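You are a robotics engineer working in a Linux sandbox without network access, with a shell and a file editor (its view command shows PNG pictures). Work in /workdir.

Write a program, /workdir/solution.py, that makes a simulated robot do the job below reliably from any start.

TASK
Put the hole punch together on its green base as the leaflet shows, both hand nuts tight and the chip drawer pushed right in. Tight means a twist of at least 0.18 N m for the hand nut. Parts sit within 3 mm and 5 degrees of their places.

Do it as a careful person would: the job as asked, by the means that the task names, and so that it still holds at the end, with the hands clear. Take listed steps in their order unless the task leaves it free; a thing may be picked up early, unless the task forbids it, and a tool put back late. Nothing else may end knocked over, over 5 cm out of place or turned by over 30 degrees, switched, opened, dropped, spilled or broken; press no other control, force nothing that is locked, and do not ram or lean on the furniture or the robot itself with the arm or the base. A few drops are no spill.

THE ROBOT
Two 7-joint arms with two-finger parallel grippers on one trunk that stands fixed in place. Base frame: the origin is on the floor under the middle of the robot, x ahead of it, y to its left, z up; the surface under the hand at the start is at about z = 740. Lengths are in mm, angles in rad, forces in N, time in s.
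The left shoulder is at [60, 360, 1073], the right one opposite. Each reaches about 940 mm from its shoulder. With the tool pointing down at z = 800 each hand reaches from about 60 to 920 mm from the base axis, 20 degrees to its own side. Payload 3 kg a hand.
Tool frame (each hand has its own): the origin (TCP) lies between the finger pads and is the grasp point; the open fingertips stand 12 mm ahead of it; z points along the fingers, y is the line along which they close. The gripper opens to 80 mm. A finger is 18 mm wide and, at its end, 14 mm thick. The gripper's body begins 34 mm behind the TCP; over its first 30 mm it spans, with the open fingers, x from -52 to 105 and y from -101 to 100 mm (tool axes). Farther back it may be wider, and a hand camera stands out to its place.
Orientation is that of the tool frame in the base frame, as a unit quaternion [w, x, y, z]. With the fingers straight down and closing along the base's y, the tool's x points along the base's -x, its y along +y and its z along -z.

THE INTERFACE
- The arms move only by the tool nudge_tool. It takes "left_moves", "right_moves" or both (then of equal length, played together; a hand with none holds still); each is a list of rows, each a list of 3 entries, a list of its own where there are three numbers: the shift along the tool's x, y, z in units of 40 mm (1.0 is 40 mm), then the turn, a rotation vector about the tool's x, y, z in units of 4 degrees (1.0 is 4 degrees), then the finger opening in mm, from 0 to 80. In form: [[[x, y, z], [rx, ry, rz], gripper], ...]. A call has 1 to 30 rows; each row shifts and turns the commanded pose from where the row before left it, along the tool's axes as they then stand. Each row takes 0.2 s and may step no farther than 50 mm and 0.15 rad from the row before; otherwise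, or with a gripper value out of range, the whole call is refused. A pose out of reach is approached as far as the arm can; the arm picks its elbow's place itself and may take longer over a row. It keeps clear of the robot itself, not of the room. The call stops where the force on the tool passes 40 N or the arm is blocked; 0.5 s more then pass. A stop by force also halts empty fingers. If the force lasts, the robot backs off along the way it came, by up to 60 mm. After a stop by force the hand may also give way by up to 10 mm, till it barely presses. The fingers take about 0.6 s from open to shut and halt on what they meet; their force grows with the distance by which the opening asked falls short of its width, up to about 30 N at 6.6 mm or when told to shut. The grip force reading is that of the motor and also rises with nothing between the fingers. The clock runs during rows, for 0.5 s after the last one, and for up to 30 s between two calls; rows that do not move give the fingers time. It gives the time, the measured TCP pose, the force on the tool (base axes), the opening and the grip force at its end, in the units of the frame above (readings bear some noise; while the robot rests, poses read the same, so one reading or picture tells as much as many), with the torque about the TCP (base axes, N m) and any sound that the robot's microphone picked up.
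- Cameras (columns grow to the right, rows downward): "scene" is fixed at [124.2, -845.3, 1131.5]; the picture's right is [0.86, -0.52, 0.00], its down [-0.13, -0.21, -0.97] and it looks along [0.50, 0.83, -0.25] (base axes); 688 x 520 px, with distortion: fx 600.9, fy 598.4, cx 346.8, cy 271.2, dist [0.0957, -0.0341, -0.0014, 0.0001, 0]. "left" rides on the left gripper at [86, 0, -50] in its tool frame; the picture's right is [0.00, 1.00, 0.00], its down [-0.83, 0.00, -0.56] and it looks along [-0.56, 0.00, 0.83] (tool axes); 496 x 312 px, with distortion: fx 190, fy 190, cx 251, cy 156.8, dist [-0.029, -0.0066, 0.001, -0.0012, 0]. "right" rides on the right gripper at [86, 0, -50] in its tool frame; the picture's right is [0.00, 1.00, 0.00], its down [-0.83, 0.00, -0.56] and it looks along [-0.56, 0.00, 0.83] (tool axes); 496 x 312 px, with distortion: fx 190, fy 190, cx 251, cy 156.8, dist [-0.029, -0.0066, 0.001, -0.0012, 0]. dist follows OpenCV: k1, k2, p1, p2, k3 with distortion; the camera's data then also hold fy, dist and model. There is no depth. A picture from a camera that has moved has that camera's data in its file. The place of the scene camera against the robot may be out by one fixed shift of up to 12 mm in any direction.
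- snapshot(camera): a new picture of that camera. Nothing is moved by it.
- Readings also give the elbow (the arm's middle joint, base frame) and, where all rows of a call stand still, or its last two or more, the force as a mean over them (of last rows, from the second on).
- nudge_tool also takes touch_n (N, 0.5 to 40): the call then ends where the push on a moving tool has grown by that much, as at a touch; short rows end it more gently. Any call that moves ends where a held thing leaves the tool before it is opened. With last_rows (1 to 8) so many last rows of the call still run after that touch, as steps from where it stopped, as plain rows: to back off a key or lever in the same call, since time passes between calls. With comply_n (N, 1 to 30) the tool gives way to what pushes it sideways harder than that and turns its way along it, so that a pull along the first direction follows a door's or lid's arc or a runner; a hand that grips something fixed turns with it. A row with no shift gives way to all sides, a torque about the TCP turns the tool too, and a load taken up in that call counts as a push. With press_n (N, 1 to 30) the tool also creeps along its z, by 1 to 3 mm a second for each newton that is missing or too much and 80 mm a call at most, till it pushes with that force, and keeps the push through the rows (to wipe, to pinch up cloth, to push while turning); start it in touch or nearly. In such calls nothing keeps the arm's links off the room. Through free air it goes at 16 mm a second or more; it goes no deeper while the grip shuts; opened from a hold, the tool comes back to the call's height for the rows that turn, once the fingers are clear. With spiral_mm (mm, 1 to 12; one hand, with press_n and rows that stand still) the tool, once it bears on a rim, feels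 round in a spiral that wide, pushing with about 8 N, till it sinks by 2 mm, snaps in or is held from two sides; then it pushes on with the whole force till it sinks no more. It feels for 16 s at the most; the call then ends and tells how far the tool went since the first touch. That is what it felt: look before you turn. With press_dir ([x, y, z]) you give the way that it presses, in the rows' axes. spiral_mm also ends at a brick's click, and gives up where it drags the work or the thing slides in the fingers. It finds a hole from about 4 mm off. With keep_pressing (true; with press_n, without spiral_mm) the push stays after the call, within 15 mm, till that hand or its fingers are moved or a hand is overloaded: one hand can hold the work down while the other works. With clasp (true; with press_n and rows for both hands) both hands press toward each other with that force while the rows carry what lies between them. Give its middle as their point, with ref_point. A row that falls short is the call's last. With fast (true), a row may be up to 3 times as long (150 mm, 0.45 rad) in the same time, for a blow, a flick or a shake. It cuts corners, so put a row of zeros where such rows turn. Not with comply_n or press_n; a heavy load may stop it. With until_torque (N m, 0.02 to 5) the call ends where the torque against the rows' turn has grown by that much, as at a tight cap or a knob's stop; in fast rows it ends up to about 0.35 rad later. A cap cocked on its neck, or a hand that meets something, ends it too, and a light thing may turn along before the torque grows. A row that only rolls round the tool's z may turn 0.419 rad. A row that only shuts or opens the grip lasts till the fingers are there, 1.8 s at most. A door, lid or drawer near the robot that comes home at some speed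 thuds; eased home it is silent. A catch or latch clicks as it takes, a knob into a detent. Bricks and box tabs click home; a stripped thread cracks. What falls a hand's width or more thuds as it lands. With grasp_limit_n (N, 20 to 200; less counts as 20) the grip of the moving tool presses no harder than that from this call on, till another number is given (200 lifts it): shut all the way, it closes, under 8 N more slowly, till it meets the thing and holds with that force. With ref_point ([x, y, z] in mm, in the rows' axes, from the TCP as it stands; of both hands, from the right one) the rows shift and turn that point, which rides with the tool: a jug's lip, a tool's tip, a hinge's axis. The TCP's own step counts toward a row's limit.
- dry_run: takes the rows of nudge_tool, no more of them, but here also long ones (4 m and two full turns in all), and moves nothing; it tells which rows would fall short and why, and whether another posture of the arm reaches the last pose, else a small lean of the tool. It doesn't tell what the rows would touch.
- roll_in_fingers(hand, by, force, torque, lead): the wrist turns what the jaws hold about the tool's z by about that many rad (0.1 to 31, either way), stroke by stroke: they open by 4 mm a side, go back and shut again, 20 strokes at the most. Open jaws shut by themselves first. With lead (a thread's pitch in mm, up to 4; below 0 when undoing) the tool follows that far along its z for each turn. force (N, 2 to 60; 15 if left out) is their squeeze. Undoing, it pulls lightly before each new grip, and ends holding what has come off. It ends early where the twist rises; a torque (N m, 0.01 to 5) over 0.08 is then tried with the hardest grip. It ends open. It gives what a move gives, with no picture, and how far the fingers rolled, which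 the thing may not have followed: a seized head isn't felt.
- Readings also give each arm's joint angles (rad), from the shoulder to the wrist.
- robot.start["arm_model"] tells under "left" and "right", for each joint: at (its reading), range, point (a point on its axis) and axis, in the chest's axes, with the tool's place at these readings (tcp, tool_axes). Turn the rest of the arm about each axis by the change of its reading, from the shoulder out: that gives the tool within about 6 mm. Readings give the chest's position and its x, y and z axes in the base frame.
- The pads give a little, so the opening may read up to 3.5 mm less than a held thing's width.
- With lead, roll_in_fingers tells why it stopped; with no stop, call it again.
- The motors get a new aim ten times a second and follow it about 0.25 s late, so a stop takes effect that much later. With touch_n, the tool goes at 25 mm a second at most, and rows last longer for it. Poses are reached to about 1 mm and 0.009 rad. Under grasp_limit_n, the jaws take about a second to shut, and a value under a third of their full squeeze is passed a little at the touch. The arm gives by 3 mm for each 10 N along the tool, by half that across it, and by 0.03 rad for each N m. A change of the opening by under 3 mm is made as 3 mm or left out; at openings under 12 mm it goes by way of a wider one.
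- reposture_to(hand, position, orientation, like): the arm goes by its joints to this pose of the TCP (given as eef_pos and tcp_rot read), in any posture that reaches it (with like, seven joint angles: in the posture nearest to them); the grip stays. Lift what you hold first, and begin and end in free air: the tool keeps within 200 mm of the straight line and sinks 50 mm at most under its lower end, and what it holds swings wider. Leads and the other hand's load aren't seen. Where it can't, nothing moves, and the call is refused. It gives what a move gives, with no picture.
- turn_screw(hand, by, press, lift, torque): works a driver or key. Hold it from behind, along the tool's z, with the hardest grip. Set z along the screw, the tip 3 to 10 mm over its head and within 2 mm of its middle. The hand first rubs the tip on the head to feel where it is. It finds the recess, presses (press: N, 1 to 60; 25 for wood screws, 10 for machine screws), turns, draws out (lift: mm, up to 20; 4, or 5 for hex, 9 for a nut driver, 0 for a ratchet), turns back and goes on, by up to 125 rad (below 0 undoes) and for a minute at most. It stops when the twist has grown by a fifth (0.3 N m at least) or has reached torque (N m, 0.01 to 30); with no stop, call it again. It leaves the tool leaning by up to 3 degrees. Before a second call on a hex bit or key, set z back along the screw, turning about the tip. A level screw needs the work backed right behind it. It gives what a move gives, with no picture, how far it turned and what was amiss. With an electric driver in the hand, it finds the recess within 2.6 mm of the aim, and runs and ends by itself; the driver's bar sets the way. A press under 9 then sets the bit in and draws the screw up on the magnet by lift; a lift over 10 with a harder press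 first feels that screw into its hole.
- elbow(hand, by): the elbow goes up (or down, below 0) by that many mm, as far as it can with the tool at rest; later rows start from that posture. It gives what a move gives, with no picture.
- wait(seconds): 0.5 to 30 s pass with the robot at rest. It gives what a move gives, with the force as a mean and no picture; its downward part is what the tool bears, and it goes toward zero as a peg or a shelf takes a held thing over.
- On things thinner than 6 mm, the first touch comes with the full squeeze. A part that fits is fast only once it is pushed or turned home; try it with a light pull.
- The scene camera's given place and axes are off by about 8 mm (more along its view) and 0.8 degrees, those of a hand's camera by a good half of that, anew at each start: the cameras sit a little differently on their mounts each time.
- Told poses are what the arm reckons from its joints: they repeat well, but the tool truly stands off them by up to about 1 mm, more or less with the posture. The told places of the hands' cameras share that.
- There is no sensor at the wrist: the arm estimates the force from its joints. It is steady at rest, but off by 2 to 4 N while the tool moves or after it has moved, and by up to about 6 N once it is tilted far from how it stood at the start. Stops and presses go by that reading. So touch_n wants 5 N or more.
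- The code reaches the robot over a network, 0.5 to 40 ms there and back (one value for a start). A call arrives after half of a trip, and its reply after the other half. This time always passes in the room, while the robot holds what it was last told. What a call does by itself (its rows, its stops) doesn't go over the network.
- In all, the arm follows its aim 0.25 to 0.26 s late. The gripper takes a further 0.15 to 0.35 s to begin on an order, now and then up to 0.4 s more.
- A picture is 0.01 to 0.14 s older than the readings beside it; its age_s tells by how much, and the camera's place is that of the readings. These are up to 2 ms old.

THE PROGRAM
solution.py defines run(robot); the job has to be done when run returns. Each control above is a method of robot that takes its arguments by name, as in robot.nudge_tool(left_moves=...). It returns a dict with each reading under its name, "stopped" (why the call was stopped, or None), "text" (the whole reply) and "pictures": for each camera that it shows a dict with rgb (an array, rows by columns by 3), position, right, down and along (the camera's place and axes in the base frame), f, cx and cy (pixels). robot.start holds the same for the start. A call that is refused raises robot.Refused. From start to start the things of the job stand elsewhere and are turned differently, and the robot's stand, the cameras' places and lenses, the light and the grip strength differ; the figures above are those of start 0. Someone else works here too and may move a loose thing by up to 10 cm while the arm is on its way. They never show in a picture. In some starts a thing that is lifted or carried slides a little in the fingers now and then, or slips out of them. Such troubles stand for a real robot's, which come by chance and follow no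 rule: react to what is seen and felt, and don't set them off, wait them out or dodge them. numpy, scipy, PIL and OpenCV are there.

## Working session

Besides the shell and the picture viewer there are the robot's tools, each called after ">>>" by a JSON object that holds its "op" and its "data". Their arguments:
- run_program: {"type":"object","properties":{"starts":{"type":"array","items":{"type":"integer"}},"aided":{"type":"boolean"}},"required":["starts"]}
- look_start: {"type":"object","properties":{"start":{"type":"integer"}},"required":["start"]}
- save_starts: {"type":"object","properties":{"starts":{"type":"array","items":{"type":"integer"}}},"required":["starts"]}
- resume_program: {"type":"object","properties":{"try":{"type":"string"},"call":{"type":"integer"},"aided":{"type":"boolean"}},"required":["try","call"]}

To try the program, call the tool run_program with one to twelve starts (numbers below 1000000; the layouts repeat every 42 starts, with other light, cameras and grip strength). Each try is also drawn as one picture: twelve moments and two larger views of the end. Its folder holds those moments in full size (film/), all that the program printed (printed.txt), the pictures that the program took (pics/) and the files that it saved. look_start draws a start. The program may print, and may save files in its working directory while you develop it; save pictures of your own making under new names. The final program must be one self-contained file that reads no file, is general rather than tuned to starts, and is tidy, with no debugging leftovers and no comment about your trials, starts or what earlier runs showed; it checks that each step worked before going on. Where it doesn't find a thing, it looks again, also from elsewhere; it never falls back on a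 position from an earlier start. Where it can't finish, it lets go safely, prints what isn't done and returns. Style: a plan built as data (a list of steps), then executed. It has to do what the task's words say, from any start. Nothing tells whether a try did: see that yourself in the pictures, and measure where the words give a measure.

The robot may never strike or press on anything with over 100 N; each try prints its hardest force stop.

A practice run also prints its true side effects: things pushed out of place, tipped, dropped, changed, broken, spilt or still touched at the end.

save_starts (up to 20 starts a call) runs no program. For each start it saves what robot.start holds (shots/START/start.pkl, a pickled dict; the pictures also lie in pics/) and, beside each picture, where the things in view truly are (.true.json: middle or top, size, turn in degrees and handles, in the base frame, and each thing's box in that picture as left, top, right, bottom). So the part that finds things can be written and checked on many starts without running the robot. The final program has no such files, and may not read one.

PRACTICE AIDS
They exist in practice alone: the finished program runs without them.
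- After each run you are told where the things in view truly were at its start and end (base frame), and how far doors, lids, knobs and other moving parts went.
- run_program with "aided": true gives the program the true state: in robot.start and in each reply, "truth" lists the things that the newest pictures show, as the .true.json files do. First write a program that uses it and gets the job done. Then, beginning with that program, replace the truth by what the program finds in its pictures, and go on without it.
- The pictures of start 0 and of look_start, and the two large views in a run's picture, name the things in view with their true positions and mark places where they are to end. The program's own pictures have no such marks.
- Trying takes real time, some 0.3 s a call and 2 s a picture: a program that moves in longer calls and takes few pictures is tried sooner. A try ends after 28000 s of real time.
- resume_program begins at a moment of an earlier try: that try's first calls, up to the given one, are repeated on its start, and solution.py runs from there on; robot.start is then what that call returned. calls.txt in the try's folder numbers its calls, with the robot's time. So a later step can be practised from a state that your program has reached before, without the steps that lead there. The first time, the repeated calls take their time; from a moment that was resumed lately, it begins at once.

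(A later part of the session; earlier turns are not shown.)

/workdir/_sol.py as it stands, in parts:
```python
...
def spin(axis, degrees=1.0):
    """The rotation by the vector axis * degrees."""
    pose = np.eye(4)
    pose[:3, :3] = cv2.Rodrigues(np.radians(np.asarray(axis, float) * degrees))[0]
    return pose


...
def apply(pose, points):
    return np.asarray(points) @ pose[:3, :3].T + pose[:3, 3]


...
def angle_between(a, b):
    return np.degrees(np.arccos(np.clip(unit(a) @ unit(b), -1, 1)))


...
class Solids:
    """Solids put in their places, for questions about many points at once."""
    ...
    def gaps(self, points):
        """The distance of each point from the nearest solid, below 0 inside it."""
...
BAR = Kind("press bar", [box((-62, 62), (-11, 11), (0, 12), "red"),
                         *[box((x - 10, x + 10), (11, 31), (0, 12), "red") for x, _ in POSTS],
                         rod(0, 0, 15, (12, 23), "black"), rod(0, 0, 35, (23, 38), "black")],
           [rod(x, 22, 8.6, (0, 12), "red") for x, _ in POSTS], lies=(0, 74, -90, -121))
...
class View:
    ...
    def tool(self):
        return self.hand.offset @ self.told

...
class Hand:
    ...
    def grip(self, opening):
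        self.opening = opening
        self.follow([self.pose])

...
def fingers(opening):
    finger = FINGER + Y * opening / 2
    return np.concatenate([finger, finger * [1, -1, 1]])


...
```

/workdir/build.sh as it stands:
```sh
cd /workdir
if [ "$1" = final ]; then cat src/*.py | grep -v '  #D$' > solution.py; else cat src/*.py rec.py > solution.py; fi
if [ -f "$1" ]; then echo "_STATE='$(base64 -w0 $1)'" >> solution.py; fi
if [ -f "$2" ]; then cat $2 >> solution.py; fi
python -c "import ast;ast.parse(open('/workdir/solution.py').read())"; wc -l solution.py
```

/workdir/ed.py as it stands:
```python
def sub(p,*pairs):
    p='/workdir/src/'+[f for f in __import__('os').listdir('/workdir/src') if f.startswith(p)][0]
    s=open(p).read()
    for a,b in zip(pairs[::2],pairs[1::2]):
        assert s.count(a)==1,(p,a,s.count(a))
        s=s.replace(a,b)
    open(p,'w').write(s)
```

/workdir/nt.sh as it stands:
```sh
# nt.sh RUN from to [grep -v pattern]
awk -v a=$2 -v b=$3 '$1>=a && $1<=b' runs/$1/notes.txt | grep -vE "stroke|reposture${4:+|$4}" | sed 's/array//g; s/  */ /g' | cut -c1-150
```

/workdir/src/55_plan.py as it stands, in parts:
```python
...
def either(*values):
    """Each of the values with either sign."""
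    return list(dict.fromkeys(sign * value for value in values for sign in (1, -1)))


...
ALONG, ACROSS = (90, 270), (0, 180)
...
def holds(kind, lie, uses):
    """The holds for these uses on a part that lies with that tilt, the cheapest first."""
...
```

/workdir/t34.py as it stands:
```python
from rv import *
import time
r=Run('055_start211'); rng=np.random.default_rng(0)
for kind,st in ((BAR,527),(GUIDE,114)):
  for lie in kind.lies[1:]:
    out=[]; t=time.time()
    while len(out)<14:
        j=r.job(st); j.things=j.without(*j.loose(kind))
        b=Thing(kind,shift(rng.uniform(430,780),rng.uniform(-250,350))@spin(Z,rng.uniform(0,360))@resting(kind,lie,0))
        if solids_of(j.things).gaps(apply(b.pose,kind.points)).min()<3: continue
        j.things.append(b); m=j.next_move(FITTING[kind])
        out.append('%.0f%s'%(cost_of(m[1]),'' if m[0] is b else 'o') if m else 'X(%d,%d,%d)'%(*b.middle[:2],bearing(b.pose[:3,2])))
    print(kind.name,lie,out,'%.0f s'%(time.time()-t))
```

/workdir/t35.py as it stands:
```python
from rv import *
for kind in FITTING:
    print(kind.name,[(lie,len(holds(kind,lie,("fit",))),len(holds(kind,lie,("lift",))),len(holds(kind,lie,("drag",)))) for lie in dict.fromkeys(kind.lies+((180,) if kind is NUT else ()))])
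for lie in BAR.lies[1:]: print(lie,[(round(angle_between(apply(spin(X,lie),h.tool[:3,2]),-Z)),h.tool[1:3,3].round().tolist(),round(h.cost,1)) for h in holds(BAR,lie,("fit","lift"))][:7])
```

```bash
cd /workdir && python - <<'E'
from ed import sub
sub('55','''            way_down = (apply(tool, fingers(grip.width + 6)) + height * upward[:3, 2] for height in (0, 10, 20))
''','''            way_down = (apply(tool, fingers(grip.width + play)) + height * upward[:3, 2]
                        for height, play in ((0, 6), (10, 12), (20, 12)))
''')
E
sh build.sh; export OMP_NUM_THREADS=1 OPENBLAS_NUM_THREADS=1; python t35.py | head -8; python t34.py | head -3; sh build.sh runs/055_start211/state_527.pkl
```

```text
2128 solution.py
die plate [(0, 100, 164, 168)]
spacer [(0, 10, 28, 0)]
guide block [(0, 2, 120, 4), (90, 0, 26, 0), (-90, 0, 26, 0)]
hand nut [(0, 15, 36, 0), (90, 3, 18, 0), (180, 0, 8, 0)]
spring [(0, 10, 40, 0), (90, 8, 211, 0)]
pin [(84, 20, 622, 0), (0, 10, 8, 0), (180, 0, 2, 0)]
press bar [(0, 120, 16, 0), (74, 0, 82, 0), (-90, 0, 90, 0), (-121, 0, 24, 0)]
chip drawer [(0, 18, 0, 40)]
press bar 74 ['0', '0', '0', '2', '7', '3', '2', '0', '0', '0', 'X(762,26,-177)', '2', '1', '3'] 15 s
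press bar -90 ['1', '1', '13', '1', '2', 'X(765,-28,-71)', '0', '1', '1', '0', '0', '0', '0', '0'] 11 s
press bar -121 ['X(772,103,-154)', '4', '3', '3', '10', '3', 'X(591,54,14)', '4', '3', 'X(598,238,-52)', '3', '4', '10', '3'] 10 s
2129 solution.py
```

>>> {"op": "resume_program", "data": {"try": "054_start211", "call": 601, "aided": true}}

```text
start 211: the program ran to its end; ended at 1713 s after 95 calls; force stops 0; side effects: none; picture: runs/058_start211/film.png
truly, at the start (base frame, mm): die plate middle [708.0, 247.0, 751.0], turned 1.0 degrees; guide block middle [665.0, 410.0, 775.0], turned -178.0 degrees; brass spacer middle [614.0, -161.0, 758.0], turned -90.0 degrees; brass spacer middle [658.0, -161.0, 758.0], turned -90.0 degrees; return spring middle [420.0, -64.0, 753.0], turned -170.0 degrees; punch pin middle [482.0, 13.0, 745.0], turned -14.0 degrees; return spring middle [412.0, -168.0, 753.0], turned -26.0 degrees; punch pin middle [777.0, -366.0, 745.0], turned 24.0 degrees; return spring middle [661.0, -284.0, 753.0], turned 166.0 degrees; punch pin middle [757.0, 40.0, 745.0], turned -85.0 degrees; return spring middle [533.0, -126.0, 753.0], turned -3.0 degrees; punch pin middle [795.0, -19.0, 745.0], turned -25.0 degrees; press bar middle [577.0, 127.0, 759.0], turned -100.0 degrees; chip drawer middle [496.0, -327.0, 748.0], turned -126.0 degrees; hand nut middle [657.0, -228.0, 748.0], turned -113.0 degrees; hand nut middle [895.0, -233.0, 748.0], turned -149.0 degrees
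truly, at the end (base frame, mm): die plate middle [680.0, 100.0, 771.0], turned -90.0 degrees; guide block middle [680.0, 100.0, 814.0], turned -90.0 degrees; return spring middle [670.0, 84.0, 806.0], turned 175.0 degrees; punch pin middle [670.0, 52.0, 803.0], turned 135.0 degrees; return spring middle [670.0, 148.0, 806.0], turned -52.0 degrees; punch pin middle [670.0, 115.0, 803.0], turned 152.0 degrees; return spring middle [671.0, 115.0, 806.0], turned 158.0 degrees; punch pin middle [670.0, 84.0, 803.0], turned -18.0 degrees; return spring middle [670.0, 52.0, 806.0], turned 52.0 degrees; punch pin middle [671.0, 148.0, 803.0], turned 14.0 degrees; press bar middle [677.0, 100.0, 847.0], turned -90.0 degrees; chip drawer middle [658.0, 100.0, 750.0], turned -90.0 degrees; hand nut middle [692.0, 22.0, 805.0], turned -95.0 degrees; hand nut middle [692.0, 178.0, 805.0], turned -123.0 degrees; brass letter middle [638.0, 495.0, 760.0], turned 2.0 degrees; type galley middle [665.0, 525.0, 744.0], turned -90.0 degrees
```

```bash
cd /workdir && sh nt.sh 058_start211 0 230 "stuck|chip| off |correction|sits" | cut -c1-130 | head -30
```

```text
0 STEP slip the press bar over the posts
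0 MOVE press bar fit left [577.4 126.5 759. ] -> [670. 99.7 828. ] w 35 47.0 47.0 cost 0 0 0
3 refit press bar 0.00 [577.1 126.2 759. ] [-0.3 -0.3 0. ] tilt 0
3 look_around [577.4 126.5 759. ]
9 found press bar 1 (0, 8) (([468., 150., 759.]), 0.18)
9 MOVE press bar lift left [468.2 150.4 758.9] -> [471.4 15.2 771. ] w 35 47.0 47.0 cost 1 0 0
11 refit press bar 0.39 [468.4 150.5 758.8] [ 0.2 0.2 -0.1] tilt 121
13 at grip [-0.6 0.1 0.2] 
14 width 34.9 [0.3 1. 0.5]
21 refit press bar 0.01 [456. 27.9 764.2] [ 1.1 2.8 -1.4] tilt 90
21 look_around [454.9 25.1 765.6]
26 found press bar 1 (0, 8) (([439., 35., 759.]), 0.25)
26 TRUE [439.0, 34.0, 757.0] est [439.1 34.6 758.7] yaw 60.0 tilt 121
26 MOVE press bar lift right [439.1 34.6 758.7] -> [479.3 -25.7 760.3] w 35 47.0 47.0 cost 2 1 0
29 refit press bar 0.39 [439.4 34. 758.8] [ 0.3 -0.6 0. ] tilt 121
31 at grip [ 0.1 0.5 17.2] stopped in row 3 (ri
32 look_around [439.1 34.6 758.7]
39 found press bar 1 (0, 8) (([440., 34., 759.]), 0.23)
39 MOVE press bar lift left [439.9 33.8 758.7] -> [479.2 -0.3 760.3] w 35 47.0 47.0 cost 5 1 0
41 refit press bar 0.15 [440.3 35.3 758.8] [0.4 1.5 0.1] tilt 121
43 at grip [0.2 0.1 0.1] 
44 width 35.0 [ 1.7 -0.2 0.2]
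50 refit press bar 0.02 [462.5 0.5 771.5] [-0.5 1.1 -1. ] tilt 37
50 look_around [463. -0.6 772.5]
55 found press bar 1 (0, 8) (([458., -0., 759.]), 0.27)
55 TRUE [458.0, 0.0, 759.0] est [458.5 -0.3 759. ] yaw 90.0 tilt 0
55 MOVE press bar fit left [458.5 -0.3 759. ] -> [670. 99.7 828. ] w 35 47.0 47.0 cost 0 0 0
59 refit press bar 0.32 [457.8 -0.4 758.9] [-0.6 -0.1 -0.1] tilt 0
61 at grip [-0.4 0.6 -0.1] 
62 width 34.9 [ 1.4 -0.1 -1.4]
```

```bash
cd /workdir && python - <<'E'
from ed import sub
sub('55','''            way_down = (apply(tool, fingers(grip.width + play)) + height * upward[:3, 2]
                        for height, play in ((0, 6), (10, 12), (20, 12)))
''','''            way_down = (apply(tool, fingers(grip.width + min(6 + height, 12))) + height * upward[:3, 2]
                        for height in range(0, 25, 6))
''','''(14, 10, 7), ALONG, either(45, 52, 35, 60, 18))''','''(14, 10, 7), ALONG, either(45, 52, 35, 18))''',
'''[(0, 0, z) for z in (31, 35)], 35,''','''[(0, 0, z) for z in (32, 36)], 35,''')
sub('15','(0, 74, -90, -121)','(0, 74, -121)')
E
sh build.sh; export OMP_NUM_THREADS=1 OPENBLAS_NUM_THREADS=1; time python t35.py; python t34.py | head -2; cat > t36.py <<'E'
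from rv import *
own=Solids([(np.eye(4),BAR.solids)]); up=apply(spin(X,121),Z)
for h in holds(BAR,-121,("lift",))[:12]: print(round(angle_between(h.tool[:3,2],-up)),h.tool[1:3,3].round(),round(h.cost,1),min(own.gaps(apply(h.tool,fingers(47))+k*up).min() for k in range(30)).round(1))
E
python t36.py
```

```text
2128 solution.py
die plate [(0, 100, 164, 168)]
spacer [(0, 10, 28, 0)]
guide block [(0, 2, 120, 4), (90, 0, 26, 0), (-90, 0, 26, 0)]
hand nut [(0, 15, 36, 0), (90, 3, 18, 0), (180, 0, 8, 0)]
spring [(0, 10, 40, 0), (90, 8, 211, 0)]
pin [(84, 20, 622, 0), (0, 10, 8, 0), (180, 0, 2, 0)]
press bar [(0, 120, 16, 0), (74, 0, 72, 0), (-121, 0, 20, 0)]
chip drawer [(0, 18, 0, 40)]
74 [(45, [1.0, 32.0], 0.0), (45, [1.0, 36.0], 0.5), (52, [1.0, 32.0], 0.6), (35, [1.0, 32.0], 0.8), (52, [1.0, 36.0], 1.1), (35, [1.0, 36.0], 1.3), (35, [1.0, 36.0], 1.3)]
-121 [(45, [-1.0, 35.0], 0.5), (52, [-1.0, 36.0], 1.1), (35, [-1.0, 35.0], 1.3), (18, [-0.0, 36.0], 2.8), (52, [-4.0, 33.0], 3.1), (35, [-5.0, 33.0], 3.3), (45, [-7.0, 32.0], 4.5)]
press bar 74 ['0', '0', '0', '2', '7', '3', '2', '0', '0', '0', 'X(762,26,-177)', '2', '1', '3'] 15 s
press bar -121 ['1', '2', 'X(550,8,77)', '6', '3', '1', '1', '2', '1', '3', '1', '1', 'X(772,103,-154)', '2'] 10 s
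45 [-1. 35.] 0.5 -0.1
52 [-1. 36.] 1.1 -0.0
35 [-1. 35.] 1.3 0.3
18 [-0. 36.] 2.8 2.4
52 [-4. 33.] 3.1 -0.0
35 [-5. 33.] 3.3 0.3
45 [-7. 32.] 4.5 -0.1
18 [-4. 34.] 4.8 2.2
52 [-7. 32.] 5.1 -0.0
18 [-0. 36.] 5.8 2.4
18 [-6. 32.] 6.8 2.2
35 [-1. 35.] 7.2 0.3
real	0m10.333s
user	0m10.199s
sys	0m0.112s
```

```bash
cd /workdir && ls && cat build.sh && wc -l src/*.py && cat t36.py && ls -d src_bak* | tail -3
```

```text
_sol.py
ba.py
ba0.pkl
ba1.pkl
ba2.py
bias.py
build.sh
c1.py
cal.pkl
cal2.pkl
cal3.pkl
cal4.pkl
cal7.pkl
cal7.py
col.py
colours.pkl
crop.py
det.out
det.pkl
det.py
det.txt
det2.out
det2.py
det3.py
det_new.txt
det_old.pkl
dev.py
dims.py
e1.py
e10.py
e11.py
e12.py
e13.py
e14.py
e2.py
e3.py
e4.py
e5.py
e6.py
e7.py
e8.py
e9.py
ed.py
final_a.py
gl.py
look.py
mont.py
nt.sh
orth.py
pics
pl.py
pl.txt
pl2.py
pl3.py
pl3.txt
pl3b.txt
rec.py
runs
rv.py
scenes
scenes_old
shots
solution.py
src
src_bak10
src_bak11
src_bak12
src_bak13
src_bak14
src_bak15
src_bak16
src_bak5
src_bak6
src_bak8
src_bak9
st1.py
start0
stuck.py
t.py
t1.py
t10.py
t11.py
t12.py
t13.py
t14.py
t15.py
t16.py
t17.py
t18.py
t19.py
t2.py
t20.py
t21.py
t22.py
t23.py
t24.py
t25.py
t26.py
t27.py
t28.py
t29.py
t3.py
t30.py
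t31.py
t32.py
t33.py
t34.py
t35.py
t36.py
t4.py
t5.py
t6.py
t7.py
t8.py
t9.py
truth.pkl
truth.py
v
vis.py
wall.py
x1.py
x2.py
x3.py
x4.py
x5.py
x6.py
x7.py
xlib.py
cd /workdir
if [ "$1" = final ]; then cat src/*.py | grep -v '  #D$' > solution.py; else cat src/*.py rec.py > solution.py; fi
if [ -f "$1" ]; then echo "_STATE='$(base64 -w0 $1)'" >> solution.py; fi
if [ -f "$2" ]; then cat $2 >> solution.py; fi
python -c "import ast;ast.parse(open('/workdir/solution.py').read())"; wc -l solution.py
    21 src/00_head.py
    60 src/10_geometry.py
   202 src/15_solids.py
    95 src/20_arm.py
   134 src/30_camera.py
    96 src/35_hand.py
   139 src/40_fit.py
   241 src/45_find.py
    71 src/50_room.py
   268 src/55_plan.py
   187 src/60_steps.py
   232 src/70_motion.py
   318 src/80_job.py
  2064 total
from rv import *
own=Solids([(np.eye(4),BAR.solids)]); up=apply(spin(X,121),Z)
for h in holds(BAR,-121,("lift",))[:12]: print(round(angle_between(h.tool[:3,2],-up)),h.tool[1:3,3].round(),round(h.cost,1),min(own.gaps(apply(h.tool,fingers(47))+k*up).min() for k in range(30)).round(1))
src_bak6
src_bak8
src_bak9
```

```bash
cd /workdir && diff -r src_bak16 src
```

```text
diff -r src_bak16/15_solids.py src/15_solids.py
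138a139,143
>     @property
>     def lie(self):
>         """The tilt about the thing's x. That of a round thing has no sign, since it may roll."""
>         return self.tilt if self.kind.round else bearing(self.pose[2, 2:0:-1])
> 
177c182
<               *[rod(x, y, 8.6, (0, 18), "steel") for x, y in STUDS]], lookalikes=REVERSED)
---
>               *[rod(x, y, 8.6, (0, 18), "steel") for x, y in STUDS]], lies=(0, 90, -90), lookalikes=REVERSED)
188c193
<            [rod(x, 22, 8.6, (0, 12), "red") for x, _ in POSTS])
---
>            [rod(x, 22, 8.6, (0, 12), "red") for x, _ in POSTS], lies=(0, 74, -121))
diff -r src_bak16/45_find.py src/45_find.py
49c49,52
<     """The poses at which the kind's cross-section goes best with the colours seen from above."""
---
>     """The poses at which the kind's cross-section goes best with the colours seen from above.
> 
>     A long thing that has fallen over shows as a strip, which may face either way.
>     """
52a56
>     coloured = [solid for solid in kind.solids if solid.colour == kind.colour]
54,56c58,62
<         rest = resting(kind, tilt, lift)
<         top = min(apply(rest, kind.solids[0].corners)[:, 2].max(), TABLE + lift + 46)
<         height = apply(rest, kind.middle)[2] - 1.5 if tilt % 180 else top - 2
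---
>         rest, facings = resting(kind, tilt, lift), (0,)
>         body = apply(rest, kind.solids[0].corners)
>         height = apply(rest, kind.middle)[2] - 1.5 if tilt % 180 else min(body[:, 2].max(), TABLE + lift + 46) - 2
>         if tilt and not kind.round:
>             rest, height, facings = shift(*-body[:, :2].mean(axis=0)) @ rest, body[:, 2].mean(), (0, 180)
61c67
<             gaps = Solids([(spin(Z, yaw) @ rest, kind.solids)]).gaps(around.level(height).reshape(-1, 3))
---
>             gaps = Solids([(spin(Z, yaw) @ rest, coloured)]).gaps(around.level(height).reshape(-1, 3))
68,69c74,75
<         found += [(score, shift(*place) @ spin(Z, yaw) @ rest)
<                   for score, place, yaw in zip(best[peaks], area.grid[peaks], best_yaw[peaks])]
---
>         found += [(score / len(facings), shift(*place) @ spin(Z, yaw + facing) @ rest)
>                   for score, place, yaw in zip(best[peaks], area.grid[peaks], best_yaw[peaks]) for facing in facings]
127c133,135
<     tilt = min(kind.lies, key=lambda tilt: abs(tilt - thing.tilt))
---
>     tilt = min(kind.lies, key=lambda tilt: abs(wrapped(tilt - thing.lie)))
>     hinge = unit(np.cross(Z, axis)) if kind.round else thing.pose[:3, 0]
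>     turn = turn_vector(swing(apply(spin(hinge, -tilt), axis), Z))
130c138
<     if not alone and (abs(tilt - thing.tilt) > 10 or not -7 < thing.middle[2] - height < 5):
---
>     if not alone and (np.linalg.norm(turn) > 10 or not -7 < thing.middle[2] - height < 5):
132d139
<     turn = turn_vector(swing(axis, apply(spin(unit(np.cross(Z, axis)), tilt), Z) if tilt % 180 else Z * np.sign(axis[2])))
156c163
<     """The thing's support, lessened where it would reach into the table or be a nut on its rim.
---
>     """The thing's support, lessened where it would reach into the table or have fallen over, which few parts do.
161c168
<     unlikely = points[:, 2].min() < TABLE - 3.5 or thing.kind is NUT and thing.tilt > 45
---
>     unlikely = points[:, 2].min() < TABLE - 3.5 or thing.tilt > 45 and thing.kind not in (SPRING, PIN)
176c183
<     for guess in guesses(kind, views, area, known, 100 if kind is PIN else 3 * count + 5, lifts):
---
>     for guess in guesses(kind, views, area, known, 100 if kind is PIN else 3 * count + 5 * len(kind.lies), lifts):
diff -r src_bak16/55_plan.py src/55_plan.py
43a44,45
>     *[Grip(GUIDE, tilt, "lift", [(x, y, 54) for x, y in POSTS], 8, (8,), ALONG, either(45, 35)) for tilt in either(90)],
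>     *[Grip(GUIDE, 90 * side, "lift", [(0, 22 * side, 9)], 18, (14,), ACROSS) for side in either(1)],
70a73
>     *[Grip(BAR, tilt, "lift", [(0, 0, z) for z in (32, 36)], 35, (14, 10, 7), ALONG, either(45, 52, 35, 18)) for tilt in either(90)],
138c141
<     upward = spin(X, -lie if tilt == 90 else tilt)
---
>     upward = spin(X, -lie if tilt % 180 else tilt)
144a148,149
>             way_down = (apply(tool, fingers(grip.width + min(6 + height, 12))) + height * upward[:3, 2]
>                         for height in range(0, 25, 6))
146c151
<                     and own.gaps(apply(tool, fingers(grip.width + 6))).min() > 0.4:
---
>                     and all(own.gaps(points).min() > 0.4 for points in way_down):
190c195
<     for hold in holds(thing.kind, round(thing.tilt), uses):
---
>     for hold in holds(thing.kind, round(thing.lie), uses):
226,228c231,234
<     radius = thing.kind.solids[0].half[0]
<     tip = 0.45 * bearing([thing.kind.middle[2], radius]) if thing.tilt > 45 else 0
<     turns = TURNS @ shift(y=-radius) @ spin(X, tip) @ shift(y=radius)
---
>     foot = thing.kind.points[thing.kind.points[:, 2] < 1, 1]
>     edge = foot.min() if thing.lie > 0 else foot.max()
>     tip = bearing([thing.kind.middle[2], -edge]) * (0.45 if upright else 0.7) if thing.tilt > 45 and not tilt else 0
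>     tipping = shift(y=edge) @ spin(X, tip) @ shift(y=-edge)
230c236,237
<         way = len(places) and transfer(hands, thing, places[0] @ turns if upright else places[:30], relief, ("fit", "lift"))
---
>         goals = (places[:1, None] @ TURNS if upright else places[:30]).reshape(-1, 4, 4) @ tipping
>         way = transfer(hands, thing, goals, relief, ("fit", "lift")) if len(goals) else None
233c240,241
<         later = onward(Thing(thing.kind, way.goal))
---
>         place = way.goal @ inverse(tipping)
>         later = onward(Thing(thing.kind, place))
237,238c245,246
<         turned = np.linalg.norm(turn_vector(places @ inverse(way.goal)), axis=1) > 40
<         places = places[(np.linalg.norm(places[:, :3, 3] - way.goal[:3, 3], axis=1) > 90) | turned & (not upright)]
---
>         turned = np.linalg.norm(turn_vector(places @ inverse(place)), axis=1) > 40
>         places = places[(np.linalg.norm(places[:, :3, 3] - place[:3, 3], axis=1) > 90) | turned & (not upright)]
diff -r src_bak16/60_steps.py src/60_steps.py
126c126
<         for tilt in [tilt for tilt in thing.kind.lies if tilt == thing.kind.lies[0] or tilt == 90]:
---
>         for tilt in [tilt for tilt in thing.kind.lies if tilt == thing.kind.lies[0] or 45 < abs(tilt) < 135]:
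135c135
<         for hold in holds(thing.kind, round(thing.tilt), ("fit", "lift")):
---
>         for hold in holds(thing.kind, round(thing.lie), ("fit", "lift")):
diff -r src_bak16/80_job.py src/80_job.py
236c236
<         It is tight once it has stood the torque twice running. Weak fingers slip first, so later strokes ask for less.
---
>         It is tight once it has stood the torque twice. Weak fingers slip first, so later strokes ask for less.
259c259
<             held = held + 1 if hand.twist(65, torque, THREAD_PITCH) else 0
---
>             held += hand.twist(65, torque, THREAD_PITCH)
```

```bash
cd /workdir && cat src/15_solids.py | sed -n 95,202p; cat src/55_plan.py
```

```text
        lookalikes: turns in its frame that hardly change its look from above; fringe: how much larger it is than it looks;
        headroom: how far the hands keep above it; plainness: how much more plainly than other things it shows."""
        self.lookalikes, self.fringe, self.headroom, self.plainness = lookalikes, fringe, headroom, plainness
        self.name, self.solids, self.holes, self.lies, self.lifts = name, solids, holes, lies, lifts
        self.round = all(solid.round and not solid.pose[:2, 3].any() for solid in solids)
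        self.colour = solids[0].colour
        self.points = np.concatenate([solid.filling(pitch) for solid in solids])
        cores = [apply(solid.pose, apply(inverse(solid.pose), solid.filling(pitch)) * (1 - 1.2 / solid.half).clip(0.3))
                 for solid in solids if solid.colour == self.colour]
        self.core = np.random.default_rng(0).permutation(np.concatenate(cores))[:120]
        self.middle = (self.points.min(axis=0) + self.points.max(axis=0)) / 2
        self.radius = np.linalg.norm(self.points - self.middle, axis=1).max()
        rims = [hole.edges(pitch) for hole in holes]
        rims = [rim[rim[:, 3, 2] > 0.5] * [[1], [1], [-1], [1]] for rim in rims]
        edges = [solid.edges(pitch) for solid in solids] + rims
        self.edges = np.concatenate(edges)
        self.edge_colours = np.repeat([solid.colour for solid in (*solids, *holes)], [len(e) for e in edges])
        self.rim = np.arange(len(self.edges)) >= len(self.edges) - sum(map(len, rims))

    def keep_edges(self, chosen):
        self.edges, self.edge_colours, self.rim = self.edges[chosen], self.edge_colours[chosen], self.rim[chosen]


class StandIn(Kind):
    """The rough shape of something that is no part of the punch."""

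    def __init__(self, name, solids):
        super().__init__(name, solids, pitch=30)


@dataclass(eq=False)
class Thing:
    kind: Kind
    pose: np.ndarray
    support: float = 0.0

    @property
    def middle(self):
        return apply(self.pose, self.kind.middle)

    @property
    def tilt(self):
        return angle_between(self.pose[:3, 2], Z)

    @property
    def lie(self):
        """The tilt about the thing's x. That of a round thing has no sign, since it may roll."""
        return self.tilt if self.kind.round else bearing(self.pose[2, 2:0:-1])

    def tops(self):
        """The corner of the thing's footprint, and its height over the table for every square millimetre and margin."""
        points = apply(self.pose, self.kind.points)
        low, high = points.min(axis=0).astype(int) - MARGINS[-1] - 1, points.max(axis=0).astype(int) + MARGINS[-1] + 3
        above = np.mgrid[low[0]:high[0], low[1]:high[1], high[2]:high[2] + 1].reshape(3, -1).T
        depth = high[2] - TABLE
        heights = depth * (1 - solids_of([self]).entries(above, above - depth * Z))
        heights = (heights + self.kind.headroom * (heights > 0)).reshape(high[:2] - low[:2]).astype(np.float32)
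        radii = np.hypot(*np.mgrid[-MARGINS[-1]:MARGINS[-1] + 1, -MARGINS[-1]:MARGINS[-1] + 1])
        return low[:2], np.dstack([cv2.dilate(heights, np.uint8(radii <= margin)) for margin in MARGINS])


def solids_of(things):
    return Solids([(thing.pose, thing.kind.solids) for thing in things])


def tipped(degrees, height):
    """Turns to four sides about a point on the part's axis."""
    return [shift(z=height) @ spin(axis, degrees) @ shift(z=-height) for axis in (X, -X, Y, -Y)]


REVERSED = [spin(Z, 180)]
ROW = [(x, -10) for x in (-48, -16, 16, 48)]
STUDS = [(-78, 12), (78, 12)]
POSTS = [(-32, 12), (32, 12)]

BASE = Kind("base", [box((-107.8, 107.8), (-44.8, 44.8), (0.4, 28), "green"),
                     *[rod(x, y, 8, (28, 70), "steel") for x, y in STUDS]],
            [rod(x, y, 8, (20, 28), "green") for x, y in ROW], pitch=5, lifts=(0,), lookalikes=REVERSED)
DIE = Kind("die plate", [box((-90, 90), (-22, 22), (0, 6), "slate")],
           [*[rod(x, y, 6.4, (0, 6), "slate") for x, y in ROW], *[rod(x, y, 8.6, (0, 6), "slate") for x, y in STUDS]],
           lookalikes=REVERSED)
SPACER = Kind("spacer", [rod(0, 0, 20, (0, 5), "yellow")], [rod(0, 0, 8.6, (0, 5), "yellow")],
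              pitch=2.5, lifts=(0, 8, 16))
GUIDE = Kind("guide block", [box((-90, 90), (-22, 22), (0, 18), "steel"),
                             *[rod(x, y, 8, (18, 70), "steel") for x, y in POSTS]],
             [*[rod(x, y, 12.8, (14, 18), "steel") for x, y in ROW],
              *[rod(x, y, 8.6, (0, 18), "steel") for x, y in STUDS]], lies=(0, 90, -90), lookalikes=REVERSED)
NUT = Kind("hand nut", [rod(0, 0, 28, (0, 16), "black")], [rod(0, 0, 8, (0, 16), "black")],
           pitch=3, lies=(0, 90), lookalikes=tipped(22, 8))
SPRING = Kind("spring", [rod(0, 0, 11.3, (0.6, 25.4), "yellow")],
              pitch=2.5, lies=(0, 90), fringe=0.5, headroom=3.5, plainness=1.6)
PIN = Kind("pin", [rod(0, 0, 13.5, (40.4, 48.7), "steel"), rod(0, 0, 5.7, (1.6, 40.4), "steel"),
                   rod(0, 0, 4.4, (0.6, 1.6), "steel")],
           pitch=2.5, lies=(84, 0, 180), lookalikes=tipped(12, 44.5), fringe=0.2, headroom=2)
BAR = Kind("press bar", [box((-62, 62), (-11, 11), (0, 12), "red"),
                         *[box((x - 10, x + 10), (11, 31), (0, 12), "red") for x, _ in POSTS],
                         rod(0, 0, 15, (12, 23), "black"), rod(0, 0, 35, (23, 38), "black")],
           [rod(x, 22, 8.6, (0, 12), "red") for x, _ in POSTS], lies=(0, 74, -121))
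DRAWER = Kind("chip drawer", [box((-63, 63), (-20, 47), (0, 16), "blue"), box((-12, 12), (-46, -20), (0, 16), "blue")])
BOARD = Kind("board", [box((-88, 88), (-68, 68), (0, 8), "wood"), box((-82, 82), (34, 58), (8, 28), "wood"),
                       *[rod(x, 0, 6, (8, 20), "steel") for x in (-66, -22, 22, 66)],
                       *[rod(x, -46, 12, (8, 16), "wood") for x in (-66, -22)]],
             [rod(x, 46, 7, (8, 28), "wood") for x in (-66, -22, 22, 66)], pitch=5, lifts=(0,), lookalikes=REVERSED)
REST = Kind("slat rest", [*[box((-51, 51), (y - 6, y + 6), (0, 4), "wood") for y in (-62, 62)],
                          *[box((x - 5, x + 5), (-68, 68), (0, 8), "wood") for x in (-56, 56)]], pitch=5, lifts=(0,))
PADS = Kind("pads", [box((-9.47, 9.47), (y, y + 7.74), (-4.74, 9.33), "black") for y in (-48.74, 41)], pitch=0.4)
PADS.keep_edges(np.abs(PADS.edges[:, 0, 1]) > 42.5)


# ---------------------------------------------------------------- ways to take and give

@dataclass
class Grip:
    """A family of ways to hold a part that lies with a certain tilt.

    The pads' lowest corner reaches past the anchor by the bite. In each list the first is the best.
    Its use is to "fit" the part, to "lift" it to a better place only, or to "drag" it a little way.
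    """
    kind: Kind
    tilt: float
    use: str
    anchors: list
    width: float
    bites: tuple
    yaws: tuple
    pitches: tuple = (0, 15, -15, 30, -30)
    leans: tuple = (0,)
    cost: float = 0.0


def either(*values):
    """Each of the values with either sign."""
    return list(dict.fromkeys(sign * value for value in values for sign in (1, -1)))


def askew(yaws, *angles):
    return [yaw + angle for angle in either(*angles) for yaw in yaws]


ALONG, ACROSS = (90, 270), (0, 180)
GRIPS = [
    Grip(DIE, 0, "fit", [(x, 0, 6) for x in either(0, 10, 20)], 44, (9, 4.7), ACROSS),
    Grip(DIE, 0, "drag", [(x, 0, 6) for x in either(40, 70, 80)], 44, (9, 4.7), ACROSS, either(0, 15)),
    Grip(DIE, 0, "lift", [(x, 0, 6) for x in either(0, 20)], 45, (7, 5), ACROSS, either(0, 15), either(6, 12, 22), cost=4),
    Grip(DIE, 0, "drag", [(x, 0, 6) for x in either(40, 78)], 45, (7, 5), ACROSS, (0,), either(6, 12, 22), cost=4),
    Grip(SPACER, 0, "fit", [(0, 0, 5)], 20, (8, 3.9), (90,)),
    Grip(SPACER, 0, "lift", [(0, y, 5) for y in either(4, 7)], 20, (3.9,), (90,), either(0, 15, 30, 45), cost=2),
    Grip(GUIDE, 0, "fit", [(0, 0, 18)], 44, (5.8,), ACROSS, (0,)),
    Grip(GUIDE, 0, "drag", [(x, 0, 18) for x in either(75)], 44, (5.8,), ACROSS, (0,)),
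    Grip(GUIDE, 0, "lift", [(x, y, 70) for x, y in POSTS], 8, (26, 19), askew(ALONG, 0, 25), cost=5),
    *[Grip(GUIDE, tilt, "lift", [(x, y, 54) for x, y in POSTS], 8, (8,), ALONG, either(45, 35)) for tilt in either(90)],
    *[Grip(GUIDE, 90 * side, "lift", [(0, 22 * side, 9)], 18, (14,), ACROSS) for side in either(1)],
    Grip(NUT, 0, "fit", [(0, 0, 16)], 30, (10, 6, 3.5), (90,)),
    Grip(NUT, 0, "lift", [(0, y, 16) for y in either(0, 5)], 30, (14, 10), (90,), either(30, 42, 54), cost=2),
    Grip(NUT, 90, "fit", [(0, 0, 17)], 30, (10,), (270,), (45, 37, 53), cost=2),
    Grip(NUT, 90, "lift", [(0, 0, 8)], 30, (10, 6), (270,), (45, 35, 15, 0)),
    Grip(NUT, 90, "lift", [(0, 0, 8)], 17, (4, -4), (0,), cost=2),
    Grip(NUT, 180, "lift", [(0, 0, 0)], 30, (14, 11), (90,), either(45, 53)),
    Grip(SPRING, 0, "fit", [(0, 0, 26)], 12, (12, 7), (90,)),
    Grip(SPRING, 0, "lift", [(0, y, 26) for y in either(5, 7.5)], 12, (14, 7), (90,), cost=1),
    Grip(SPRING, 90, "fit", [(0, 0, 21)], 12, (4.3, 3), (270,), (35, 42, 28, 50)),
    Grip(SPRING, 90, "lift", [(0, 0, z) for z in (13, 21, 5, 27, -1, 30, -4)], 12, (4.3, 3), (270,), either(0, 15, 30, 45)),
    Grip(SPRING, 90, "lift", [(x, 0, 13) for x in either(0, 5, 8, 11)], 26, (4.3,), (0,), either(0, 15, 28), cost=1),
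    Grip(SPRING, 90, "lift", [(x, 0, 13) for x in either(0, 8, 11)], 28, (4.3,), either(12), either(0, 15, 28), cost=3),
    Grip(SPRING, 90, "lift", [(0, 0, z) for z in (13, 19, 7)], 24, (4.3,), askew((270,), 22, 45), either(0, 15, 30), cost=4),
    Grip(PIN, 0, "fit", [(0, 0, 49)], 14, (12, 7), (90,), cost=10),
    Grip(PIN, 0, "lift", [(0, 0, 44.5)], 14, (9, 6), (90,), either(45, 55)),
    Grip(PIN, 90, "fit", [(0, 0, 44.5)], 14, (5.5, 4), ALONG, (35, 42, 28, 50, 21)),
    Grip(PIN, 90, "lift", [(0, 0, z) for z in (44.5, 40, 50)], 14, (5.5, 4, 2), ALONG),
    Grip(PIN, 90, "lift", [(0, 0, z) for z in (27, 20, 12)], 6, (3.6, 2.3, 1.2), ALONG, cost=1),
    Grip(PIN, 90, "lift", [(0, 0, 44.5)], 17, (5.5, 4), askew(ALONG, 18, 36), either(0, 15, 30), cost=2),
    Grip(PIN, 90, "lift", [(x, 0, 24.5) for x in either(0, 4)], 50, (4.2, 3), ACROSS, either(0, 15), cost=3),
    Grip(PIN, 90, "lift", [(x, 0, 24.5) for x in either(0, 3)], 51, (4.2, 3), askew(ACROSS, 9, 18), either(0, 15), cost=4),
    Grip(PIN, 90, "lift", [(x, 7, 44.5) for x in either(0, 4, 7, 10)], 9, (4, 7, 10), ACROSS, either(0, 14, 28), cost=3),
    Grip(PIN, 90, "lift", [(x, 7, 44.5) for x in either(4, 7, 10)], 11, (4, 7, 10), askew(ACROSS, 10),
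         either(0, 14, 28), cost=5),
    Grip(PIN, 180, "lift", [(0, 0, 44.5)], 14, (3.5,), (90,), either(42)),
    Grip(BAR, 0, "fit", [(0, 0, 38)], 35, (20, 14), range(0, 360, 30)),
    Grip(BAR, 0, "lift", [(x, 0, 12) for x in either(53)], 22, (10,), ACROSS, either(0, 15, 30, 45), cost=3),
    *[Grip(BAR, tilt, "lift", [(0, 0, z) for z in (32, 36)], 35, (14, 10, 7), ALONG, either(45, 52, 35, 18)) for tilt in either(90)],
    Grip(DRAWER, 0, "fit", [(0, -33, 16), (0, -37, 16)], 24, (13.5,), ALONG),
    Grip(DRAWER, 0, "drag", [(0, -33, 16), (0, -41, 16)], 24, (9, 5), ALONG),
]
TURNS = np.array([spin(Z, yaw) for yaw in range(0, 360, 15)])
PLAYS = {6.0: 0.0, 4.0: 0.8, 2.5: 2.5}
PLAYS_TO_LET_GO = {**PLAYS, 1.4: 3.5}
ROOM_COSTS = np.array([np.inf, 7, 3, 1, 0, 0])


@dataclass
class Hold:
    """Where the tool is in the frame of the part."""
    tool: np.ndarray
    width: float
    cost: float
    use: str


@dataclass
class Stance:
    """A hand at one end of a transfer; 'choice' tells which of the offered poses it is."""
    hand: Hand
    tool: np.ndarray
    joints: np.ndarray
    opening: float
    cost: float
    choice: int


@dataclass
class Transfer:
    thing: Thing
    hold: Hold
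    take: Stance
    give: Stance
    goal: np.ndarray


def squared(thing, nearly=1.5):
    """The thing stood straight if it nearly is; a lying round thing is rolled until its x is level."""
    axis, pose = thing.pose[:3, 2], thing.pose
    if thing.tilt < (5 if thing.kind.round else nearly):
        pose = nudged(pose, np.r_[0, 0, 0, turn_vector(swing(axis, Z))], thing.kind.middle)
    elif thing.kind.round and 45 < thing.tilt < 135:
        across = unit(np.cross(Z, axis))
        pose = pose_of(pose[:3, 3], [across, np.cross(axis, across), axis])
    return Thing(thing.kind, pose, thing.support)


def rolls_of(thing):
    """The poses that are all the same to a round thing that stands, or to one that lies and has like ends."""
    if thing.kind.round and not 45 < thing.tilt < 135:
        return thing.pose @ TURNS
    ends = [thing.pose, thing.pose @ shift(*2 * thing.kind.middle) @ spin(Y, 180)]
    return np.array(ends[:2 if thing.kind is SPRING else 1])


def between_pads(points, width):
    """Whether these points in the tool's frame give both pads enough to bear on."""
    across = points[(np.abs(points[:, 0]) < 8) & (points[:, 2] < 11), 1]
    return len(across) > 3 and min(across.max(), -across.min()) > 0.3 * width - 1


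@functools.cache
def holds(kind, lie, uses):
    """The holds for these uses on a part that lies with that tilt, the cheapest first."""
    tilt = 90 * round(lie / 90)
    upward = spin(X, -lie if tilt % 180 else tilt)
    own, found = Solids([(np.eye(4), kind.solids)]), []
    for grip in (grip for grip in GRIPS if grip.kind is kind and grip.tilt == tilt and grip.use in uses):
        for anchor, bite, yaw, pitch, lean in itertools.product(grip.anchors, grip.bites, grip.yaws, grip.pitches, grip.leans):
            corner = 12 * np.cos(np.radians(pitch)) + 9.5 * abs(np.sin(np.radians(pitch)))
            tool = shift(*anchor) @ upward @ spin(Z, yaw) @ spin(X, lean) @ shift(z=corner - bite) @ spin(Y, pitch) @ DOWN
            cost = grip.anchors.index(anchor) / 2 + 2 * grip.bites.index(bite) + abs(pitch - grip.pitches[0]) / 12
            way_down = (apply(tool, fingers(grip.width + min(6 + height, 12))) + height * upward[:3, 2]
                        for height in range(0, 25, 6))
            if (grip.use != "lift" or between_pads(apply(inverse(tool), kind.points), grip.width)) \
                    and all(own.gaps(points).min() > 0.4 for points in way_down):
                found.append(Hold(tool, grip.width, grip.cost + cost, grip.use))
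    return sorted(found, key=lambda hold: hold.cost)


def stances(hands, tools, width, relief, plays=PLAYS):
    """For each hand that can stand at one of these poses: its best stance. Where it has missed before costs more."""
    choices = np.flatnonzero(tools[:, 2, 2] < -0.42)
    room = np.full(len(choices), len(MARGINS))
    for points in (fingers(width), BODY):
        room = np.minimum(room, relief.room(spread_over(tools[choices], points)))
        choices, room = choices[room > 0], room[room > 0]
    costs = np.array([cost + ROOM_COSTS[np.minimum(room, relief.room(spread_over(tools[choices], fingers(width + 2 * play))))]
                      for play, cost in plays.items()])
    usable = np.isfinite(costs.min(axis=0))
    choices, costs, best = choices[usable], costs[:, usable], {}
    for hand in hands if len(choices) else ():
        joints, slack = hand.arm.postures(tools[choices])
        arms = forearms(hand.arm, joints)
        across = -np.sign(hand.arm.shoulder[1]) * arms[:, :len(BALL), 1].mean(axis=1)
        totals = costs.min(axis=0) + 9 * (0.5 - slack).clip(0) + (across / 100).clip(0) + 0.3 * np.abs(joints[:, 4])
        for miss in hand.misses:
            totals += 4 * (np.abs(tools[choices] - miss) < [0.4, 0.4, 0.4, 12]).all(axis=(1, 2))
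        totals[(slack < 0.08) | (across > 260) | (relief.room(arms) < len(MARGINS) - 1)] = np.inf
        i = totals.argmin()
        if np.isfinite(totals[i]):
            opening = width + 2 * list(plays)[costs[:, i].argmin()]
            best[hand] = Stance(hand, tools[choices[i]], joints[i], opening, totals[i], choices[i])
    return best


def letting_go(goals, kind, hold, height=0.0):
    """The tool's poses for leaving a part at these goals: high enough to keep the fingers off the ground."""
    tools = goals @ hold.tool
    ground = spread_over(goals, kind.points)[..., 2].min(axis=1)
    lowest = spread_over(tools, fingers(hold.width)[fingers(0)[:, 2] > 11])[..., 2].min(axis=1)
    tools[:, 2, 3] += np.maximum(height, ground + 1.2 - lowest)
    return tools


def transfer(hands, thing, goals, relief, uses, height=0.0):
    """The cheapest way to take the thing to one of the goals, if there is any."""
    thing, best = squared(thing), None
    poses = rolls_of(thing)
    for hold in holds(thing.kind, round(thing.lie), uses):
        if hold.cost + 0.7 > cost_of(best):
            break
        takes = stances(hands, poses @ hold.tool, hold.width, relief)
        if not takes:
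            continue
        gives = stances(takes, letting_go(goals, thing.kind, hold, height), hold.width, relief, PLAYS_TO_LET_GO)
        ways = [Transfer(Thing(thing.kind, poses[takes[hand].choice]), hold, takes[hand], give, goals[give.choice])
                for hand, give in gives.items()]
        best = min([best, *ways], key=cost_of)
    return best


def cost_of(way):
    return way.hold.cost + way.take.cost + way.give.cost if way else 99.0


def free_places(kind, tilt, base, relief):
    """Resting poses on bare table in front of the base and beside it, the most open and handy first."""
    rest = resting(kind, tilt, 0)
    rests = rest[None] if kind.round and not tilt else TURNS[::2] @ rest
    spots = apply(base.pose, np.mgrid[-300:301:25, -250:1:25, 0:1].reshape(3, -1).T)[:, :2]
    places = np.concatenate([shift(*spot) @ rests for spot in spots])
    clearings = relief.clearings(spread_over(places, kind.core[:60]))
    merits = np.minimum(clearings, 55) - 0.15 * np.linalg.norm(places[:, :2, 3] - [480, 0], axis=1)
    order = np.argsort(-merits)
    return places[order[clearings[order] > 20]]


def lift_aside(hands, thing, tilt, base, relief, onward):
    """A transfer to a free place, and its cost together with that of going onward from there.

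    The hand cannot quite stand a lying thing up on the table, so it leaves it to tip the last bit by itself.
    """
    places = free_places(thing.kind, tilt, base, relief)
    best, upright = (np.inf, None), thing.kind.round and not tilt
    foot = thing.kind.points[thing.kind.points[:, 2] < 1, 1]
    edge = foot.min() if thing.lie > 0 else foot.max()
    tip = bearing([thing.kind.middle[2], -edge]) * (0.45 if upright else 0.7) if thing.tilt > 45 and not tilt else 0
    tipping = shift(y=edge) @ spin(X, tip) @ shift(y=-edge)
    for _ in range(6):
        goals = (places[:1, None] @ TURNS if upright else places[:30]).reshape(-1, 4, 4) @ tipping
        way = transfer(hands, thing, goals, relief, ("fit", "lift")) if len(goals) else None
        if not way:
            break
        place = way.goal @ inverse(tipping)
        later = onward(Thing(thing.kind, place))
        best = min(best, (cost_of(way) + later, way), key=lambda pair: pair[0])
        if later < 3.5:
            break
        turned = np.linalg.norm(turn_vector(places @ inverse(place)), axis=1) > 40
        places = places[(np.linalg.norm(places[:, :3, 3] - place[:3, 3], axis=1) > 90) | turned & (not upright)]
    return best


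def steady(kind, pose, relief):
    """Whether a flat thing would lie level there: what bears it reaches past its middle on all sides."""
    heights = relief.shortfall(apply(pose, kind.points)[:, None] * [1, 1, 0])[:, 0]
    borne = (kind.points - kind.middle)[heights > heights.max() - 0.5, :2]
    return max(borne.min(axis=0)) < -1.5 and min(borne.max(axis=0)) > 1.5


def drag_aside(hands, thing, relief, onward):
    """A short level shift of the thing, and its cost together with that of going onward from there."""
    best, turn = (np.inf, None), spin(Z, bearing(thing.pose[:3, 0]))
    for step in apply(turn, [way * Y for way in either(24, 45, 65)] + [way * X for way in either(36, 56, 85)]):
        passed = np.array([shift(*step * share) @ thing.pose for share in (0.3, 0.65, 1)])
        climb = relief.shortfall(spread_over(passed, thing.kind.points))[:, 0].max()
        way = climb < 9 and transfer(hands, thing, shift(z=climb * (climb > 3)) @ passed[-1:], relief, ("drag",))
        if way:
            later = onward(squared(Thing(thing.kind, way.goal), 30))
            awkward = 12 * (climb > 3) + 8 * (not steady(thing.kind, passed[-1], relief))
            best = min(best, (cost_of(way) + later + 3 + awkward, way), key=lambda pair: pair[0])
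    return best
```

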